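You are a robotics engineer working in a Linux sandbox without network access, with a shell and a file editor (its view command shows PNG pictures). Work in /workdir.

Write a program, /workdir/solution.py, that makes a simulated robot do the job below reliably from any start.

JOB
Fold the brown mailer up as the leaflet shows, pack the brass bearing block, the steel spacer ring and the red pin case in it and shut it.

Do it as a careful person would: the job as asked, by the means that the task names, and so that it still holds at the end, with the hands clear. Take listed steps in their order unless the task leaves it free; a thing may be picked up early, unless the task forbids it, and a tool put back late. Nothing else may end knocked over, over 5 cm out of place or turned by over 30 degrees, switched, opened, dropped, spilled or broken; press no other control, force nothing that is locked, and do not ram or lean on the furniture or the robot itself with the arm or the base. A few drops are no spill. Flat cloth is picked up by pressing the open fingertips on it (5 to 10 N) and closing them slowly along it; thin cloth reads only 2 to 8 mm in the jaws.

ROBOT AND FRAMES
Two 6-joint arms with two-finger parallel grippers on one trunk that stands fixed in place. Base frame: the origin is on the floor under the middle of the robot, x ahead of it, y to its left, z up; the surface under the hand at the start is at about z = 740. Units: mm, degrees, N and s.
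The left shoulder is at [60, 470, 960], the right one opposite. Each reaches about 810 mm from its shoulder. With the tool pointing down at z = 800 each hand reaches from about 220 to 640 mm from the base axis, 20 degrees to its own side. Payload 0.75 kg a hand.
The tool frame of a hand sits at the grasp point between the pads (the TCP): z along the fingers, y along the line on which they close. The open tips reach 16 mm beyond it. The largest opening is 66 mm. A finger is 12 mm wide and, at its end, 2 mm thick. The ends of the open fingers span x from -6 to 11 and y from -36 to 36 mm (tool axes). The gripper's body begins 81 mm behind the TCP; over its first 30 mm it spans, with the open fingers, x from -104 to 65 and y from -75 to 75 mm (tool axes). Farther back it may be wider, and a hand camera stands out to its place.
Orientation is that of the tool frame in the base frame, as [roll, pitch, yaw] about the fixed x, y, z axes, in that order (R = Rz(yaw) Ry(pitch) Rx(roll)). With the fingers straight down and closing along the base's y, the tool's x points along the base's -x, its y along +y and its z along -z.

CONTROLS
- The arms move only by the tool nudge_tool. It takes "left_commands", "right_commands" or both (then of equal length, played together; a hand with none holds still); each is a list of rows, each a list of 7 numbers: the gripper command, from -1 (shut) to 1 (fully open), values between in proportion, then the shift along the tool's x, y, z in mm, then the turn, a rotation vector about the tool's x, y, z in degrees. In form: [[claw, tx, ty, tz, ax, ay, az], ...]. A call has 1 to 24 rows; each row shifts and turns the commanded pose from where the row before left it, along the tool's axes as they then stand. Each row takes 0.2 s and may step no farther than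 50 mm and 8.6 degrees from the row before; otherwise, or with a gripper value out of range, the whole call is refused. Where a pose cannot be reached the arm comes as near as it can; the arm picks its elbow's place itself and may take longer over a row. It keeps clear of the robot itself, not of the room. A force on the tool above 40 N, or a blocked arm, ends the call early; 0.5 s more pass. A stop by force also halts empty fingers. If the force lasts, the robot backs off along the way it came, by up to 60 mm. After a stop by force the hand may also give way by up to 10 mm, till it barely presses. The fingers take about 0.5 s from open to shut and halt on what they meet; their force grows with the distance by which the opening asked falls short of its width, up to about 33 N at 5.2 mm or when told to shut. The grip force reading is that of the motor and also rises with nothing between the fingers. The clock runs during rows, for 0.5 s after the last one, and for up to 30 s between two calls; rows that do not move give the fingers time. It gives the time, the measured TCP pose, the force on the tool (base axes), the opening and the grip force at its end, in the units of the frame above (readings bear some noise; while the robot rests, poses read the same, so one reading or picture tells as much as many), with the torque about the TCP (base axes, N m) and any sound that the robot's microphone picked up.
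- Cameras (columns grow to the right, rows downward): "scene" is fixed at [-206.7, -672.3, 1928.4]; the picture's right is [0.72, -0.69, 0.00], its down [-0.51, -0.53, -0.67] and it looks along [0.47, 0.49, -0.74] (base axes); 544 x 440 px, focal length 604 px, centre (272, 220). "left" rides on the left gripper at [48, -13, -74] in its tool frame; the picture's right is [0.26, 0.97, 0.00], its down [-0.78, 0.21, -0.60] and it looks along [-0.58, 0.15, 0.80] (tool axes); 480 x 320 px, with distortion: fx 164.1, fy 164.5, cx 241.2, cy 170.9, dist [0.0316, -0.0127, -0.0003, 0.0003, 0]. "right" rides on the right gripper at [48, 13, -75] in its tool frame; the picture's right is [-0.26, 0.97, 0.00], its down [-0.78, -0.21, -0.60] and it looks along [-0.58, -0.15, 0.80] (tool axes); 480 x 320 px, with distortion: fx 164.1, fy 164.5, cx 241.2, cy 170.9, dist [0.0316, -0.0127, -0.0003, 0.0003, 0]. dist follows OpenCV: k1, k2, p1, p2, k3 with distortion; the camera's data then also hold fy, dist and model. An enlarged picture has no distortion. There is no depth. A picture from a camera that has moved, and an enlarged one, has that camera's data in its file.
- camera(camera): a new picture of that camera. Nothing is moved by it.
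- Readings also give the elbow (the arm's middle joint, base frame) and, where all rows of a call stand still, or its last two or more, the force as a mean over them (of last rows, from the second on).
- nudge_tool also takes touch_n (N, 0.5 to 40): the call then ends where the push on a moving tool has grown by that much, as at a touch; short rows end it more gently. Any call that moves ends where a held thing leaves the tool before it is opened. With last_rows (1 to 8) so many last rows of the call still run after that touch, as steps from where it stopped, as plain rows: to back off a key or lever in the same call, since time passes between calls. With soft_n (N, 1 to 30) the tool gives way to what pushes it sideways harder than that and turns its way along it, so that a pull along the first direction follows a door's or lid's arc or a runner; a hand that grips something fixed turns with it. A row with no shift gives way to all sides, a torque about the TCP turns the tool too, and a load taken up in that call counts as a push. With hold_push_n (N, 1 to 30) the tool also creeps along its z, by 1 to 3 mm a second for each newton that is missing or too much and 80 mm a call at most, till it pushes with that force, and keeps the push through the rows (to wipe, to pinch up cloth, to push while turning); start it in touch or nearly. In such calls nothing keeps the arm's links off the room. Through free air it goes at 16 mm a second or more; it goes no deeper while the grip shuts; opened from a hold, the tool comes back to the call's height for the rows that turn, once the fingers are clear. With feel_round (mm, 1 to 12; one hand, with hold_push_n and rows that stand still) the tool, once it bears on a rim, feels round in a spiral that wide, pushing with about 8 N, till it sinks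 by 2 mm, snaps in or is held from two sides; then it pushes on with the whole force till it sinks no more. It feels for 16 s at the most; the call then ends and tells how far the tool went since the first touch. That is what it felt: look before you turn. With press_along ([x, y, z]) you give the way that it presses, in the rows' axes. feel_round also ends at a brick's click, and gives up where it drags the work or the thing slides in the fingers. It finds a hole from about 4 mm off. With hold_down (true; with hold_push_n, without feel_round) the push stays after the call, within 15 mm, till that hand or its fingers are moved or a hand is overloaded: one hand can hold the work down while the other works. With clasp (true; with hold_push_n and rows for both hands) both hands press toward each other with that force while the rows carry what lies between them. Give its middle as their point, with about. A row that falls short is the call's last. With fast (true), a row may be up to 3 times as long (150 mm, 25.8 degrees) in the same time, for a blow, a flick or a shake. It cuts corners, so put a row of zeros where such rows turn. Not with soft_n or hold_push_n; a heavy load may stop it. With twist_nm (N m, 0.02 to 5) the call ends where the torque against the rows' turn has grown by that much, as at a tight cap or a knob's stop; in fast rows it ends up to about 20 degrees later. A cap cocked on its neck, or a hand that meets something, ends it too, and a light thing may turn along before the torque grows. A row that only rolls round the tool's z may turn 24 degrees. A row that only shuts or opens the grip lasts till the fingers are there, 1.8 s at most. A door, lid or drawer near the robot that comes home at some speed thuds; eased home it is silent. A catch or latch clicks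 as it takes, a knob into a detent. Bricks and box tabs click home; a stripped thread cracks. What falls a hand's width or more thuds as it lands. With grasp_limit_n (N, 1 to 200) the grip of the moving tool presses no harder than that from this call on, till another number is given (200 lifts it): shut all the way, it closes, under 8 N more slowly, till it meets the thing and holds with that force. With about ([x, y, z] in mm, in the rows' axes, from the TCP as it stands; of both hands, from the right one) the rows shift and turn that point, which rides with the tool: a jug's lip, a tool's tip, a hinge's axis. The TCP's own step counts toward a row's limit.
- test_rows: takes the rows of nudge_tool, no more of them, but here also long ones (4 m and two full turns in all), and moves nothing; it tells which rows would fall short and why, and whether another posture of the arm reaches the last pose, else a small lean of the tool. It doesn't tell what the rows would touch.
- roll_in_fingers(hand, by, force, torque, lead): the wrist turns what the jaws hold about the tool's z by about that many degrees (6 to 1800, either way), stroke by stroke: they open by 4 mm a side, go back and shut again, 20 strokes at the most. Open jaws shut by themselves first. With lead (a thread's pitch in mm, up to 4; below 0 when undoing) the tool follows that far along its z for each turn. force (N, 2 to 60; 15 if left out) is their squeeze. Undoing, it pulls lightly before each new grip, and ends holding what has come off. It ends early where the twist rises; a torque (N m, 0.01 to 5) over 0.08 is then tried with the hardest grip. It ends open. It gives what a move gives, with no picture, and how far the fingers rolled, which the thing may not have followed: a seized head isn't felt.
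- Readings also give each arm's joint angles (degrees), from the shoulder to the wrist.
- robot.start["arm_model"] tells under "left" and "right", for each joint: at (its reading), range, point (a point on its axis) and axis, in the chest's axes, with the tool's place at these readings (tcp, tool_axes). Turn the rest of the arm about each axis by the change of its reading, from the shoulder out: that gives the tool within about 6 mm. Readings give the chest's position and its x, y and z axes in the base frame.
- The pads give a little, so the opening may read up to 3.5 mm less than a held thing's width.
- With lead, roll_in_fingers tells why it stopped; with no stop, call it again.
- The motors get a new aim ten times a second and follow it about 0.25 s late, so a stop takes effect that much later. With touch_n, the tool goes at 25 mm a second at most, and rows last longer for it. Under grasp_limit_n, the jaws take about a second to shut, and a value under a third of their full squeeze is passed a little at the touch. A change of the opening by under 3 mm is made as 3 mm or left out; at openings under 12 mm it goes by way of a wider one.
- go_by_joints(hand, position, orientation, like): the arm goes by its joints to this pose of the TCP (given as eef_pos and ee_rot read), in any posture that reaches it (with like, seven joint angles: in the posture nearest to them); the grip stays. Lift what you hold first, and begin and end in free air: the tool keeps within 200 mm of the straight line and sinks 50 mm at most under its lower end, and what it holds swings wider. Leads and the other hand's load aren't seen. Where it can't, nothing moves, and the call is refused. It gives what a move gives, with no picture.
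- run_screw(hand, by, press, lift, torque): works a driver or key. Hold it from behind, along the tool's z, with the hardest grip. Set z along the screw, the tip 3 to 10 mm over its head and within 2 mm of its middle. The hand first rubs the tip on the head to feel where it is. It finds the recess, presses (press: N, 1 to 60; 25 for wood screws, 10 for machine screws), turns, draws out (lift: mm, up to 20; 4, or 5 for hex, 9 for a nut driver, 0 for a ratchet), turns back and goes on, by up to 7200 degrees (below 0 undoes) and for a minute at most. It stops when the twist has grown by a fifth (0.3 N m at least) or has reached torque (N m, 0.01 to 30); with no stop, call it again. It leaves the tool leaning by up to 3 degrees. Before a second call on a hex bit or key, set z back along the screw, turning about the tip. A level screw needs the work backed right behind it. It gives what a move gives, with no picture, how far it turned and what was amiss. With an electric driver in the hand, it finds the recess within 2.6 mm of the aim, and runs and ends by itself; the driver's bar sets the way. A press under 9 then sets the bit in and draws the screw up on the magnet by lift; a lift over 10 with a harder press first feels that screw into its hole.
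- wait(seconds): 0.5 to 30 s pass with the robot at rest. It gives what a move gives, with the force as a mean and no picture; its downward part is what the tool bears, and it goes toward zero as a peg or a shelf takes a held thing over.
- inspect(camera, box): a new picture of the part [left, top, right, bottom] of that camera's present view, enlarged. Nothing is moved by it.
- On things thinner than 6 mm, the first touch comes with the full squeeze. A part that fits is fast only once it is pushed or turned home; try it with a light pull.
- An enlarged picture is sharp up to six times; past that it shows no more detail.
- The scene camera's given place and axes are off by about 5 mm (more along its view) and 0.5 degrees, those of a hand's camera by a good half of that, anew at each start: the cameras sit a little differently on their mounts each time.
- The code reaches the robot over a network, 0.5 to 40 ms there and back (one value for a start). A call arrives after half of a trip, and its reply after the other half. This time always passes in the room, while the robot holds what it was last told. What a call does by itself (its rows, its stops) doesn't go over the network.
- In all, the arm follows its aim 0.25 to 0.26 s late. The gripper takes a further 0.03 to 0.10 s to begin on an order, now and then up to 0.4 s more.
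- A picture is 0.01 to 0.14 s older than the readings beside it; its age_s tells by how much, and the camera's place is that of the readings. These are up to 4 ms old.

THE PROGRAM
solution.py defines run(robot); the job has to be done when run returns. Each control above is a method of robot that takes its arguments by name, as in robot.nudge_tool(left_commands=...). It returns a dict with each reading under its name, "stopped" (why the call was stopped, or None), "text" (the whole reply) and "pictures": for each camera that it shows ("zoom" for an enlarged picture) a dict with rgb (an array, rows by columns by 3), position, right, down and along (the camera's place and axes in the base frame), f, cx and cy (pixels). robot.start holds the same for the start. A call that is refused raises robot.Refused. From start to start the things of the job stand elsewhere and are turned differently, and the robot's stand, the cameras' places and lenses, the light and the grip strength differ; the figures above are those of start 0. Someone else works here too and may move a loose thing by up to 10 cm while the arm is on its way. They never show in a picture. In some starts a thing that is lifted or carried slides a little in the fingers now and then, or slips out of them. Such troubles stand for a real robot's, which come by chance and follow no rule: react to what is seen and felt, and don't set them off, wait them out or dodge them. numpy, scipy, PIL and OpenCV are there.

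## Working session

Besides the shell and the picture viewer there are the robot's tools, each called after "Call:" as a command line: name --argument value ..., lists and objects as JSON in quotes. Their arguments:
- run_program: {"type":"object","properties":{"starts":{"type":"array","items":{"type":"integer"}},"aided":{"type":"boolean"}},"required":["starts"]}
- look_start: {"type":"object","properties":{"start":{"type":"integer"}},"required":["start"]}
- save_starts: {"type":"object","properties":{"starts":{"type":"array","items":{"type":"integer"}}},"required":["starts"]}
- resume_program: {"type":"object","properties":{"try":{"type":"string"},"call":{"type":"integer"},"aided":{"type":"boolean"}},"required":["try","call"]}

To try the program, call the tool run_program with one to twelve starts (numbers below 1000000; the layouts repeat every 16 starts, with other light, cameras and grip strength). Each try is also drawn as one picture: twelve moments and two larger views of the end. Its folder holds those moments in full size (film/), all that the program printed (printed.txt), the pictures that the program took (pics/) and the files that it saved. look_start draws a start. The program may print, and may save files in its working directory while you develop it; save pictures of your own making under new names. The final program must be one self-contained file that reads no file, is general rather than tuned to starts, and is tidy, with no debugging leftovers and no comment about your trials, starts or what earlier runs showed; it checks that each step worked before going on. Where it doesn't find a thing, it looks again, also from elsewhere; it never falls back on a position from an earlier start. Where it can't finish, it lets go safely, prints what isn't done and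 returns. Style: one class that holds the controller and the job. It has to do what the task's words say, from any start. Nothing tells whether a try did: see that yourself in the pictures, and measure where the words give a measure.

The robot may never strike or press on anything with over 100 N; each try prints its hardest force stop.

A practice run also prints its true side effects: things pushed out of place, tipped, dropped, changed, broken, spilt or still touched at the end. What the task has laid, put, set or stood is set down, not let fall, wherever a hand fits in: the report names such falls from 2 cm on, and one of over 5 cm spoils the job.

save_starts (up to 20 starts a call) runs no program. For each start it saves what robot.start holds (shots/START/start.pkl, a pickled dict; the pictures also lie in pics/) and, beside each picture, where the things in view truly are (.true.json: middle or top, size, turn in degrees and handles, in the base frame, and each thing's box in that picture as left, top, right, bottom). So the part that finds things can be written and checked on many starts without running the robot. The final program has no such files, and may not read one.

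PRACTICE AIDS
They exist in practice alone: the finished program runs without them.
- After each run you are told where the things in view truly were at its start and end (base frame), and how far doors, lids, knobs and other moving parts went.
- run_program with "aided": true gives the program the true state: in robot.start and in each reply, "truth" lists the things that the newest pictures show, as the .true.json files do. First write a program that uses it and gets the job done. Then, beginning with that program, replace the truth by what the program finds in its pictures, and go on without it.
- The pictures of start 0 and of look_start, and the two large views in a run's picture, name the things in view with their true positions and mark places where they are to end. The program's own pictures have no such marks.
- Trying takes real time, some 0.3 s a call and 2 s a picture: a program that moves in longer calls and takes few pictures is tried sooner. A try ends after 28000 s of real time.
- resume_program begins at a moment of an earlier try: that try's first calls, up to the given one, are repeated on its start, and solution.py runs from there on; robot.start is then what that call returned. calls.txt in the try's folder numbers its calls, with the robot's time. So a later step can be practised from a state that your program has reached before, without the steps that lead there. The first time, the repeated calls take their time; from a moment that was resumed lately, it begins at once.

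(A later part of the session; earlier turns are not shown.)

```bash
cd /workdir; ls runs | tail -8; for d in $(ls -d runs/* | tail -8); do echo == $d; grep -v -E "^ +item|offs" $d/log.txt | cut -c1-170; done
```

```text
049_start17
049_start26
049_start28
049_start31
049_start36
049_start45
049_start54
049_start56
== runs/049_start17
  4 fit x 314(+2~0) y -12(+8~0) yaw -27(-0~0)
 19 all       box(1,-1,-0) 
 32 down      l[109 264  5] e[-0.4 -1.2 -0.4] f[-1 0 3] g66 box(1,-1,-0) 
   MOVED 34 steel [530.0, 169.0, 748.0] [526.0, 172.0, 765.0] 120.0 1
 34 lifted    l[105 265 21] e[-4.7 -0.3 -6.1] f[3 0 -8] g50 box(1,-1,-0) 
   MOVED 35 steel [526.0, 172.0, 765.0] [473.0, 437.0, 781.0] 141.0 0
   MOVED 36 steel [473.0, 437.0, 781.0] [471.0, 436.0, 760.0] 141.0 0
   MOVED 37 steel [471.0, 436.0, 760.0] [471.0, 437.0, 748.0] 141.0 0
 37 set       l[-65 477  3] e[-2.3 0.5 -0.6] f[-4 -2 10] g50 box(1,-1,-0) 
steel spacer ring (16, 0) True
 46 down      r[281 -220  4] e[-1.2 -0.4 -0.8] f[2 1 3] g66 box(1,-1,-0) 
   MOVED 48 brass [463.0, -344.0, 748.0] [461.0, -345.0, 769.0] 156.0 0
 48 lifted    r[278 -222  25] e[-3.4 -1.6 -2.4] f[3 4 -9] g34 box(1,-1,-0) 
   MOVED 49 brass [461.0, -345.0, 769.0] [469.0, -439.0, 780.0] 40.0 0
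   MOVED 50 brass [469.0, -439.0, 780.0] [471.0, -438.0, 761.0] 39.0 0
   MOVED 51 brass [471.0, -438.0, 761.0] [469.0, -439.0, 748.0] 39.0 0
 51 set       r[329 -301  4] e[-0.1 -1.  0.5] f[-5 -4 4] g34 box(1,-1,-0) 
brass bearing block (16, 0) True
 60 down      l[-98 308  5] e[0.3 -0.4 0.4] f[2 1 3] g66 box(1,-1,-0) 
   MOVED 62 red p [366.0, 300.0, 749.0] [364.0, 300.0, 771.0] -97.0 0
 62 lifted    l[-101 308  27] e[-2.1 -0.7 -0.3] f[3 1 -6] g16 box(1,-1,-0) 
   MOVED 63 red p [364.0, 300.0, 771.0] [326.0, 434.0, 783.0] -39.0 0
   MOVED 64 red p [326.0, 434.0, 783.0] [324.0, 435.0, 762.0] -41.0 0
   MOVED 65 red p [324.0, 435.0, 762.0] [322.0, 436.0, 749.0] -40.0 0
 65 set       l[-199 408  4] e[-2.7 -0.6 0.4] f[-6 -2 9] g16 box(1,-1,-0) 
red pin case (16, 0) True
 76 fit x 311(-1~0) y -18(+2~0) yaw -27(+0~0)
Traceback (most recent call last):
  File "solution.py", line 1197, in run
    try: experiment(b)
         ~~~~~~~~~~^^^
  File "solution.py", line 1218, in experiment
    b.look(); b.slide(285,0,0); b.look(); b.mark('A')
              ~~~~~~~^^^^^^^^^
  File "solution.py", line 690, in slide
    self.travel(poses(148, 138, 60))
    ~~~~~~~~~~~^^^^^^^^^^^^^^^^^^^^^
  File "solution.py", line 240, in travel
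    start, end = self.goal[hand], self.posture(hand, pose)
                                  ~~~~~~~~~~~~^^^^^^^^^^^^
  File "solution.py", line 233, in posture
    raise Trouble(f"the {hand} arm does not reach {pose[:3, 3].round()}")
<run_path>.Trouble: the left arm does not reach [506.  38. 802.]

time 88.1
== runs/049_start26
  4 fit x 302(-8~0) y 28(-6~0) yaw -36(-0~0)
 19 all       box(1,3,0) 
 34 down      l[-114 290  5] e[-1.  0.4 0.2] f[2 1 3] g66 box(1,3,0) 
   MOVED 36 steel [389.0, 335.0, 748.0] [387.0, 334.0, 769.0] 87.0 0
 36 lifted    l[-116 288  25] e[-3. -2.1 -1.5] f[4 1 -8] g49 box(1,3,0) 
   MOVED 37 steel [387.0, 334.0, 769.0] [470.0, 438.0, 779.0] 100.0 0
   MOVED 38 steel [470.0, 438.0, 779.0] [474.0, 438.0, 760.0] 100.0 0
 39 set       l[-105 422  5] e[1.7 0.8 0.9] f[-1 -1 5] g49 box(1,3,0) 
steel spacer ring (16, 0) True
 49 down      r[430 -125  4] e[-0.2 0.4 -0.8] f[0 1 2] g66 box(1,3,0) 
   MOVED 51 brass [580.0, -321.0, 748.0] [576.0, -321.0, 763.0] 9.0 1
 51 lifted    r[426 -129  18] e[-4. -3.2 -8.9] f[1 2 -8] g34 box(1,3,0) 
   MOVED 52 brass [576.0, -321.0, 763.0] [473.0, -435.0, 779.0] 40.0 0
   MOVED 53 brass [473.0, -435.0, 779.0] [471.0, -436.0, 759.0] 41.0 1
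 54 set       r[407 -281  3] e[-0.6 0.1 -1.1] f[1 1 4] g34 box(1,3,0) 
brass bearing block (0, 0) True
 66 down      l[57 409  7] e[0.9 0.1 1.9] f[-10 -6  3] g66 box(1,3,0) 
   MOVED 68 red p [596.0, 329.0, 749.0] [595.0, 329.0, 770.0] -83.0 0
 68 lifted    l[57 408 27] e[0.6 -1.1 0.3] f[-1 0 -6] g17 box(1,3,0) 
   MOVED 69 red p [595.0, 329.0, 770.0] [324.0, 436.0, 778.0] -40.0 0
   MOVED 70 red p [324.0, 436.0, 778.0] [322.0, 437.0, 758.0] -40.0 0
 71 set       l[-228 334  6] e[-0.4 1.3 1.5] f[-7 -3 16] g17 box(1,3,0) 
red pin case (16, 0) True
 82 fit x 307(-3~0) y 32(-2~0) yaw -36(-0~0)
Traceback (most recent call last):
  File "solution.py", line 1197, in run
    try: experiment(b)
         ~~~~~~~~~~^^^
  File "solution.py", line 1218, in experiment
    b.look(); b.slide(285,0,0); b.look(); b.mark('A')
              ~~~~~~~^^^^^^^^^
  File "solution.py", line 690, in slide
    self.travel(poses(148, 138, 60))
    ~~~~~~~~~~~^^^^^^^^^^^^^^^^^^^^^
  File "solution.py", line 240, in travel
    start, end = self.goal[hand], self.posture(hand, pose)
                                  ~~~~~~~~~~~~^^^^^^^^^^^^
  File "solution.py", line 233, in posture
    raise Trouble(f"the {hand} arm does not reach {pose[:3, 3].round()}")
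<run_path>.Trouble: the left arm does not reach [508.  56. 802.]

time 86.6
== runs/049_start28
  4 fit x 286(-2~0) y 24(+10~0) yaw 26(-0~0)
 19 all       box(-2,0,0) 
   MOVED 31 steel [703.0, 228.0, 748.0] [719.0, 267.0, 748.0] 78.0 0
 33 down      l[468  7 16] e[3.7 -4.6 11.3] f[-10  9  9] g66 box(-2,0,0) 
   MOVED 34 steel [724.0, 263.0, 748.0] [722.0, 247.0, 748.0] 58.0 0
   MOVED 35 steel [722.0, 247.0, 748.0] [710.0, 244.0, 752.0] 57.0 2
 35 lifted    l[462 14 19] e[-3.  2. -7.7] f[11 -9 -8] g10 box(-2,0,0) 
 48 down      l[487 18  6] e[0.9 -0.9 1.1] f[-9 12 4] g66 box(-2,0,0) 
   MOVED 50 steel [719.0, 242.0, 748.0] [714.0, 243.0, 764.0] 58.0 1
 50 lifted    l[484 21 22] e[-2.  1.8 -4.8] f[13 -13 -8] g50 box(-2,0,0) 
   MOVED 51 steel [714.0, 243.0, 764.0] [473.0, 434.0, 779.0] -160.0 1
   MOVED 52 steel [473.0, 434.0, 779.0] [471.0, 434.0, 757.0] -160.0 0
 53 set       l[345 300  6] e[-0.1 0.9 1.6] f[-9 7 7] g50 box(-2,0,0) 
steel spacer ring (37, 0) True
 63 down      r[147 -490  5] e[0.3 1.7 -0.1] f[3 -1 3] g66 box(-2,0,0) 
   MOVED 65 brass [637.0, -365.0, 748.0] [635.0, -367.0, 765.0] 38.0 1
 65 lifted    r[144 -492  23] e[-3. -0.2 -4.4] f[12 -4 -8] g34 box(-2,0,0) 
   MOVED 66 brass [635.0, -367.0, 765.0] [469.0, -436.0, 779.0] 40.0 0
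   MOVED 67 brass [469.0, -436.0, 779.0] [467.0, -437.0, 758.0] 40.0 1
 68 set       r[-36 -482  5] e[-1.1 0.8 1. ] f[-2 1 9] g34 box(-2,0,0) 
brass bearing block (16, 0) True
 80 down      l[357 138  8] e[2.5 -2.8 3. ] f[0 2 3] g66 box(-2,0,0) 
   MOVED 82 red p [548.0, 293.0, 749.0] [546.0, 294.0, 770.0] 180.0 1
 82 lifted    l[357 138 30] e[2.1 -2.  2.9] f[3 -2 -6] g17 box(-2,0,0) 
   MOVED 83 red p [546.0, 294.0, 770.0] [324.0, 432.0, 778.0] -41.0 1
   MOVED 84 red p [324.0, 432.0, 778.0] [324.0, 432.0, 758.0] -40.0 1
 85 set       l[209 367  8] e[-1.9 1.6 3.9] f[-3 1 18] g17 box(-2,0,0) 
red pin case (16, 0) True
 96 fit x 290(+2~0) y 15(+1~0) yaw 26(-0~0)
103 in        l[148 117  2] e[5.6 3.9 1.1] f[-1 12 11] g0 r[146 -119  1] e[3.4 -5.8 0.8] f[-11 -4  5] g0 box(-1,-8,0)  MISS2
114 fit x 285(+2~0) y -10(+0~0) yaw 3(+0~0)
Traceback (most recent call last):
  File "solution.py", line 1197, in run
    try: experiment(b)
         ~~~~~~~~~~^^^
  File "solution.py", line 1218, in experiment
    b.look(); b.slide(285,0,0); b.look(); b.mark('A')
                                          ~~~~~~^^^^^
  File "solution.py", line 1158, in mark
    s.marks[name]=(s.n,(round(s.now['time'],1),)+tuple(float(v) for v in np.round(s.now['left_eef_pos'])),pickle.dumps(d)); pickle.dump(s.marks,open('marks.pkl','wb')); p
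                                                                                                          ~~~~~~~~~~~~^^^
AttributeError: Can't get local object 'experiment.<locals>.view'

time 142.4
== runs/049_start31
  4 fit x 275(+1~0) y 8(+7~0) yaw -24(+0~0)
 19 all       box(4,1,0) 
 35 down      l[78 440  6] e[1.7 0.4 1.1] f[-3 -2 3] g66 box(4,1,0) 
   MOVED 37 steel [524.0, 373.0, 748.0] [524.0, 373.0, 770.0] -120.0 0
 37 lifted    l[79 440 29] e[2.6 1.3 1.8] f[8 1 -7] g50 box(4,1,0) 
   MOVED 38 steel [524.0, 373.0, 770.0] [469.0, 437.0, 776.0] -100.0 0
   MOVED 39 steel [469.0, 437.0, 776.0] [468.0, 436.0, 757.0] -100.0 0
 40 set       l[3 476  6] e[-1.4 -0.8 2. ] f[-2 -2 11] g50 box(4,1,0) 
steel spacer ring (16, 0) True
 51 down      r[359 -74  4] e[-2.2 -0.4 -0.5] f[1 1 3] g66 box(4,1,0) 
   MOVED 53 brass [569.0, -213.0, 748.0] [567.0, -218.0, 762.0] -144.0 1
 53 lifted    r[357 -79 17] e[-4.6 -5.6 -9.9] f[2 3 -8] g34 box(4,2,0) 
   MOVED 54 brass [567.0, -218.0, 762.0] [473.0, -437.0, 779.0] -139.0 0
   MOVED 55 brass [473.0, -437.0, 779.0] [471.0, -437.0, 759.0] -139.0 0
 56 set       r[360 -319  3] e[-2. -2.8 -0.5] f[-4 -1 7] g34 box(4,2,0) 
brass bearing block (16, 0) True
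 67 down      l[160 305  6] e[0.2 1. 1.1] f[1 -1 3] g65 box(4,2,0) 
   MOVED 69 red p [543.0, 211.0, 749.0] [541.0, 211.0, 769.0] -148.0 1
 69 lifted    l[158 306 26] e[-1.9 1.9 -1.5] f[5 -2 -6] g17 box(4,2,0) 
   MOVED 70 red p [541.0, 211.0, 769.0] [328.0, 431.0, 782.0] -40.0 1
   MOVED 71 red p [328.0, 431.0, 782.0] [327.0, 433.0, 762.0] -40.0 0
   MOVED 72 red p [327.0, 433.0, 762.0] [325.0, 433.0, 749.0] -40.0 0
 72 set       l[-135 416  6] e[-2.2 0.7 1.7] f[1 0 7] g17 box(4,2,0) 
red pin case (16, 0) True
 83 fit x 270(-4~0) y 3(+1~0) yaw -24(-0~0)
 89 in        l[144 110  2] e[1.6 -2.7 1.8] f[-15  5  2] g0 r[143 -113  0] e[0.6 0.4 -0.4] f[-3 -7 3] g0 box(4,1,0) 
100 fit x 288(-4~0) y -15(+1~0) yaw -1(-0~0)
Traceback (most recent call last):
  File "solution.py", line 1197, in run
    try: experiment(b)
         ~~~~~~~~~~^^^
  File "solution.py", line 1218, in experiment
    b.look(); b.slide(285,0,0); b.look(); b.mark('A')
                                          ~~~~~~^^^^^
  File "solution.py", line 1158, in mark
    s.marks[name]=(s.n,(round(s.now['time'],1),)+tuple(float(v) for v in np.round(s.now['left_eef_pos'])),pickle.dumps(d)); pickle.dump(s.marks,open('marks.pkl','wb')); p
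                                                                                                          ~~~~~~~~~~~~^^^
AttributeError: Can't get local object 'experiment.<locals>.view'

time 116.6
== runs/049_start36
  4 fit x 263(-7~0) y 11(+9~0) yaw 13(+0~0)
 19 all       box(1,3,-0) 
 32 down      l[210 238  5] e[-0.3 0.2 0.1] f[1 -1 4] g66 box(1,3,-0) 
   MOVED 34 steel [420.0, 277.0, 748.0] [417.0, 278.0, 768.0] -101.0 0
 34 lifted    l[207 238 25] e[-3.5 0.2 -1.9] f[4 -3 -8] g49 box(1,3,-0) 
   MOVED 35 steel [417.0, 278.0, 768.0] [550.0, 438.0, 778.0] -80.0 0
   MOVED 36 steel [550.0, 438.0, 778.0] [551.0, 438.0, 759.0] -79.0 0
 37 set       l[374 363  6] e[0.9 2.4 1.7] f[-7 1 6] g49 box(1,3,-0) 
steel spacer ring (16, 0) True
 47 down      r[-4 -362  4] e[-0.7 0.4 -0.6] f[0 0 3] g66 box(1,3,-0) 
   MOVED 49 brass [350.0, -354.0, 748.0] [348.0, -356.0, 769.0] 101.0 0
 49 lifted    r[-6 -364  25] e[-3.1 -1.5 -2.3] f[2 0 -9] g34 box(1,3,-0) 
   MOVED 50 brass [348.0, -356.0, 769.0] [469.0, -433.0, 780.0] 40.0 0
   MOVED 51 brass [469.0, -433.0, 780.0] [471.0, -434.0, 761.0] 40.0 1
   MOVED 52 brass [471.0, -434.0, 761.0] [471.0, -433.0, 748.0] 40.0 1
 52 set       r[96 -469  3] e[-0.5 -0.8 -1. ] f[-3 2 6] g34 box(1,3,-0) 
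brass bearing block (16, 0) True
 63 fit x 269(-1~0) y -1(-3~0) yaw 13(+0~0)
 70 in        l[149 120  2] e[7. 7.1 1.1] f[-6 14 11] g0 r[150 -125  3] e[7.5 -11.6  2.4] f[-11 -9  6] g0 box(2,-0,-0) 
 81 fit x 284(-0~0) y -11(-3~0) yaw 3(+0~0)
Traceback (most recent call last):
  File "solution.py", line 1197, in run
    try: experiment(b)
         ~~~~~~~~~~^^^
  File "solution.py", line 1218, in experiment
    b.look(); b.slide(285,0,0); b.look(); b.mark('A')
                                          ~~~~~~^^^^^
  File "solution.py", line 1158, in mark
    s.marks[name]=(s.n,(round(s.now['time'],1),)+tuple(float(v) for v in np.round(s.now['left_eef_pos'])),pickle.dumps(d)); pickle.dump(s.marks,open('marks.pkl','wb')); p
                                                                                                          ~~~~~~~~~~~~^^^
AttributeError: Can't get local object 'experiment.<locals>.view'

time 87.6
== runs/049_start45
  4 fit x 297(+1~0) y 79(-8~0) yaw -16(+0~0)
 19 all       box(-4,-0,-0) 
 35 down      l[-93 218  4] e[2.5 -1.5 -0.6] f[-1 2 5] g66 box(-4,-0,-0) 
   MOVED 37 steel [266.0, 323.0, 748.0] [264.0, 323.0, 770.0] -51.0 1
 37 lifted    l[-94 217 26] e[1.6 -2.4 -0.6] f[0 -1 -8] g49 box(-4,-0,-0) 
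   MOVED 38 steel [264.0, 323.0, 770.0] [464.0, 438.0, 779.0] -1.0 1
   MOVED 39 steel [464.0, 438.0, 779.0] [468.0, 438.0, 760.0] -1.0 1
   MOVED 40 steel [468.0, 438.0, 760.0] [467.0, 438.0, 748.0] 0.0 1
 40 set       l[72 383  4] e[2.1 1.4 -0.1] f[-2 -2 6] g49 box(-4,-0,-0) 
steel spacer ring (16, 0) True
 52 down      r[435 -261  8] e[0.8 1.4 3.2] f[2 1 3] g66 box(-4,-0,-0) 
   MOVED 54 brass [646.0, -282.0, 748.0] [643.0, -284.0, 765.0] 22.0 1
 54 lifted    r[433 -264  25] e[-1.5 -1.5 -2.1] f[10 7 -8] g34 box(-4,-0,-0) 
   MOVED 55 brass [643.0, -284.0, 765.0] [471.0, -436.0, 779.0] 40.0 1
   MOVED 56 brass [471.0, -436.0, 779.0] [468.0, -435.0, 757.0] 40.0 1
 57 set       r[304 -456  7] e[-0.7 -0.3 2.7] f[-3 0 10] g34 box(-4,-0,-0) 
brass bearing block (-16, 0) True
 68 down      l[154 249  5] e[-1.9 -0.7 -0.5] f[2 1 4] g66 box(-4,-0,-0) 
   MOVED 70 red p [510.0, 284.0, 749.0] [507.0, 285.0, 769.0] 84.0 1
 70 lifted    l[149 248 23] e[-6.3 -1.4 -4. ] f[2 0 -6] g17 box(-4,-0,-0) 
   MOVED 71 red p [507.0, 285.0, 769.0] [318.0, 435.0, 785.0] 142.0 1
   MOVED 72 red p [318.0, 435.0, 785.0] [315.0, 435.0, 761.0] 142.0 0
   MOVED 73 red p [315.0, 435.0, 761.0] [316.0, 436.0, 749.0] 141.0 0
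 73 set       l[-76 343  3] e[-0.7 1.3 -0.9] f[-2 -1 7] g17 box(-4,-0,-0) 
red pin case (16, 0) True
 84 fit x 300(+4~0) y 86(-1~0) yaw -16(+0~0)
 91 in        l[147 126  1] e[4.7 12.8 -0. ] f[-10  7  5] g0 r[144 -115  1] e[1.4 -1.9 0.8] f[-5 -12  5] g0 box(-4,3,1) 
102 fit x 289(+4~0) y 64(-1~0) yaw -13(-0~0)
Traceback (most recent call last):
  File "solution.py", line 1197, in run
    try: experiment(b)
         ~~~~~~~~~~^^^
  File "solution.py", line 1218, in experiment
    b.look(); b.slide(285,0,0); b.look(); b.mark('A')
                                          ~~~~~~^^^^^
  File "solution.py", line 1158, in mark
    s.marks[name]=(s.n,(round(s.now['time'],1),)+tuple(float(v) for v in np.round(s.now['left_eef_pos'])),pickle.dumps(d)); pickle.dump(s.marks,open('marks.pkl','wb')); p
                                                                                                          ~~~~~~~~~~~~^^^
AttributeError: Can't get local object 'experiment.<locals>.view'

time 107.8
== runs/049_start54
  4 fit x 289(-1~0) y 61(-4~0) yaw 16(+0~0)
 19 all       box(-0,3,0) 
 32 down      l[281 170  5] e[-1.6 -0.3 -0.2] f[-2 1 3] g66 box(-0,3,0) 
   MOVED 34 steel [516.0, 304.0, 748.0] [515.0, 305.0, 768.0] 51.0 0
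 34 lifted    l[281 171 25] e[-1.8 0.5 -2.4] f[7 -4 -8] g49 box(-0,3,0) 
   MOVED 35 steel [515.0, 305.0, 768.0] [471.0, 436.0, 780.0] 59.0 0
   MOVED 36 steel [471.0, 436.0, 780.0] [469.0, 437.0, 759.0] 59.0 0
 37 set       l[273 311  4] e[-1.9 1.2 0.5] f[-4 1 8] g49 box(-0,3,0) 
steel spacer ring (16, 0) True
 49 down      r[213 -366  4] e[-2.8 -3.1 -1.1] f[-11 -1  6] g66 box(-0,3,0) 
   MOVED 51 brass [597.0, -227.0, 748.0] [593.0, -230.0, 766.0] -108.0 1
 51 lifted    r[209 -368  21] e[-6.2 -4.6 -5.6] f[12 0 -9] g34 box(-0,3,0) 
   MOVED 52 brass [593.0, -230.0, 766.0] [470.0, -430.0, 780.0] -140.0 1
   MOVED 53 brass [470.0, -430.0, 780.0] [469.0, -431.0, 760.0] -140.0 1
   MOVED 54 brass [469.0, -431.0, 760.0] [470.0, -431.0, 748.0] -140.0 0
 54 set       r[34 -525  4] e[-1.  1.4 0.3] f[0 2 4] g34 box(-0,3,0) 
brass bearing block (16, 0) True
 64 down      l[126 301  4] e[-0.3 1.1 -0.8] f[1 -1 4] g66 box(-0,3,0) 
STOPPED stopped in row 2 (left hand): the held thing left the tool; the commanded pose is now the measured one
 67 lifted    l[130 299 30] e[3.1 -0.8 2.7] f[0 2 -6] g0 box(-0,3,0) 
   MOVED 69 red p [327.0, 392.0, 749.0] [325.0, 418.0, 749.0] -164.0 0
 79 down      l[131 333  7] e[0.3 -0.1 1.9] f[0 -1 4] g66 box(-0,3,0) 
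   MOVED 81 red p [324.0, 422.0, 749.0] [324.0, 423.0, 773.0] -164.0 0
 81 lifted    l[132 334 30] e[0.8 0.8 2.7] f[5 -1 -6] g17 box(-0,3,0) 
   MOVED 82 red p [324.0, 423.0, 773.0] [320.0, 436.0, 783.0] 140.0 1
   MOVED 83 red p [320.0, 436.0, 783.0] [319.0, 436.0, 762.0] 140.0 1
   MOVED 84 red p [319.0, 436.0, 762.0] [318.0, 436.0, 749.0] 140.0 1
 84 set       l[131 351  6] e[-0.2 0.4 2. ] f[-2 2 6] g17 box(-0,3,0) 
red pin case (16, 0) True
 95 fit x 291(+1~0) y 62(-3~0) yaw 16(+0~0)
102 in        l[147 116  2] e[4.8 2.5 1.1] f[-5 9 5] g0 r[145 -123  1] e[2.5 -10.2  0.4] f[-14 -10  5] g0 box(-0,-1,-0)  MISS28
113 fit x 279(+1~0) y 40(-3~0) yaw 5(+0~0)
Traceback (most recent call last):
  File "solution.py", line 1197, in run
    try: experiment(b)
         ~~~~~~~~~~^^^
  File "solution.py", line 1218, in experiment
    b.look(); b.slide(285,0,0); b.look(); b.mark('A')
                                          ~~~~~~^^^^^
  File "solution.py", line 1158, in mark
    s.marks[name]=(s.n,(round(s.now['time'],1),)+tuple(float(v) for v in np.round(s.now['left_eef_pos'])),pickle.dumps(d)); pickle.dump(s.marks,open('marks.pkl','wb')); p
                                                                                                          ~~~~~~~~~~~~^^^
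AttributeError: Can't get local object 'experiment.<locals>.view'

time 125.0
== runs/049_start56
  4 fit x 288(+0~0) y 123(+3~0) yaw -34(-0~0)
 19 all       box(-2,-4,0) 
 34 down      l[87 282  6] e[3.1 0.9 1.2] f[-3 -2 3] g66 box(-2,-4,0) 
   MOVED 36 steel [519.0, 308.0, 748.0] [516.0, 309.0, 768.0] -100.0 1
 36 lifted    l[85 282 26] e[1.7 0.9 -0.6] f[2 0 -7] g49 box(-2,-4,0) 
   MOVED 37 steel [516.0, 309.0, 768.0] [374.0, 435.0, 779.0] -80.0 1
   MOVED 38 steel [374.0, 435.0, 779.0] [373.0, 436.0, 748.0] -82.0 0
   MOVED 39 steel [373.0, 436.0, 748.0] [386.0, 449.0, 748.0] -81.0 0
STOPPED stopped in row 1 (left hand): the held thing left the tool; the commanded pose is now the measured one
 40 set       l[-94 313 17] e[8.3 4.6 13. ] f[-12 -6 26] g0 box(-2,-4,0) 
   MOVED 41 steel [395.0, 449.0, 748.0] [385.0, 432.0, 748.0] -80.0 0
steel spacer ring (16, 0) False
 51 down      r[327 -221  5] e[-0.2 -0.8 -0.2] f[0 0 3] g66 box(-2,-4,0) 
   MOVED 53 brass [437.0, -244.0, 748.0] [432.0, -245.0, 768.0] -80.0 0
 53 lifted    r[325 -223  24] e[-2.2 -2.6 -2.9] f[3 5 -8] g34 box(-2,-4,0) 
   MOVED 54 brass [432.0, -245.0, 768.0] [467.0, -437.0, 778.0] -140.0 1
   MOVED 55 brass [467.0, -437.0, 778.0] [466.0, -436.0, 759.0] -140.0 0
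 56 set       r[457 -362  5] e[-2.1 0.1 1. ] f[-6 -2 9] g34 box(-2,-4,0) 
brass bearing block (16, 0) True
   NOTE 61 right hand out of reach, approached as far as the arm can row 6 (row 6: joint 6 at its end (1 is at the shoulder); short by 19.0 mm and 1.0 degrees)
ine 1197, in run
    try: experiment(b)
         ~~~~~~~~~~^^^
  File "solution.py", line 1218, in experiment
    b.look(); b.slide(285,0,0); b.look(); b.mark('A')
    ~~~~~~^^
  File "solution.py", line 604, in look
    self.retire(*HANDS)
    ~~~~~~~~~~~^^^^^^^^
  File "solution.py", line 600, in retire
    self.reach({hand: self.standby(hand) for hand in hands}, 66)
    ~~~~~~~~~~^^^^^^^^^^^^^^^^^^^^^^^^^^^^^^^^^^^^^^^^^^^^^^^^^^
  File "solution.py", line 595, in reach
    self.move({hand: frame(self.aim[hand][:3, :3], place) for hand, place in places.items()}, mm=42)
    ~~~~~~~~~^^^^^^^^^^^^^^^^^^^^^^^^^^^^^^^^^^^^^^^^^^^^^^^^^^^^^^^^^^^^^^^^^^^^^^^^^^^^^^^^^^^^^^^
  File "solution.py", line 296, in move
    raise Trouble(f"a move was stopped: {stop}")
<run_path>.Trouble: a move was stopped: row 6 (row 6: joint 6 at its end (1 is at the shoulder); short by 19.0 mm and 1.0 degrees)

time 66.0
```

```bash
cd /workdir; ls; wc -l src/*.py
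```

```text
an1.py
an10.py
an2.pkl
an2.py
an3.py
an4.py
an5.py
an6.py
an7.py
an8.py
an9.py
build.py
clr.py
cmd92.py
dev
geo.py
ik.py
kin.py
last.sh
pics
rect.py
rs.py
rs2.py
runs
sheet.py
shots
sim.py
solution.py
src
src_ok1
st
start0
t.py
t1.py
t_cal.py
  166 src/a_head.py
  189 src/b_arm.py
  229 src/c_see.py
  319 src/d_job.py
  106 src/e_pack.py
   97 src/f_lid.py
   91 src/wrap.py
 1197 total
```

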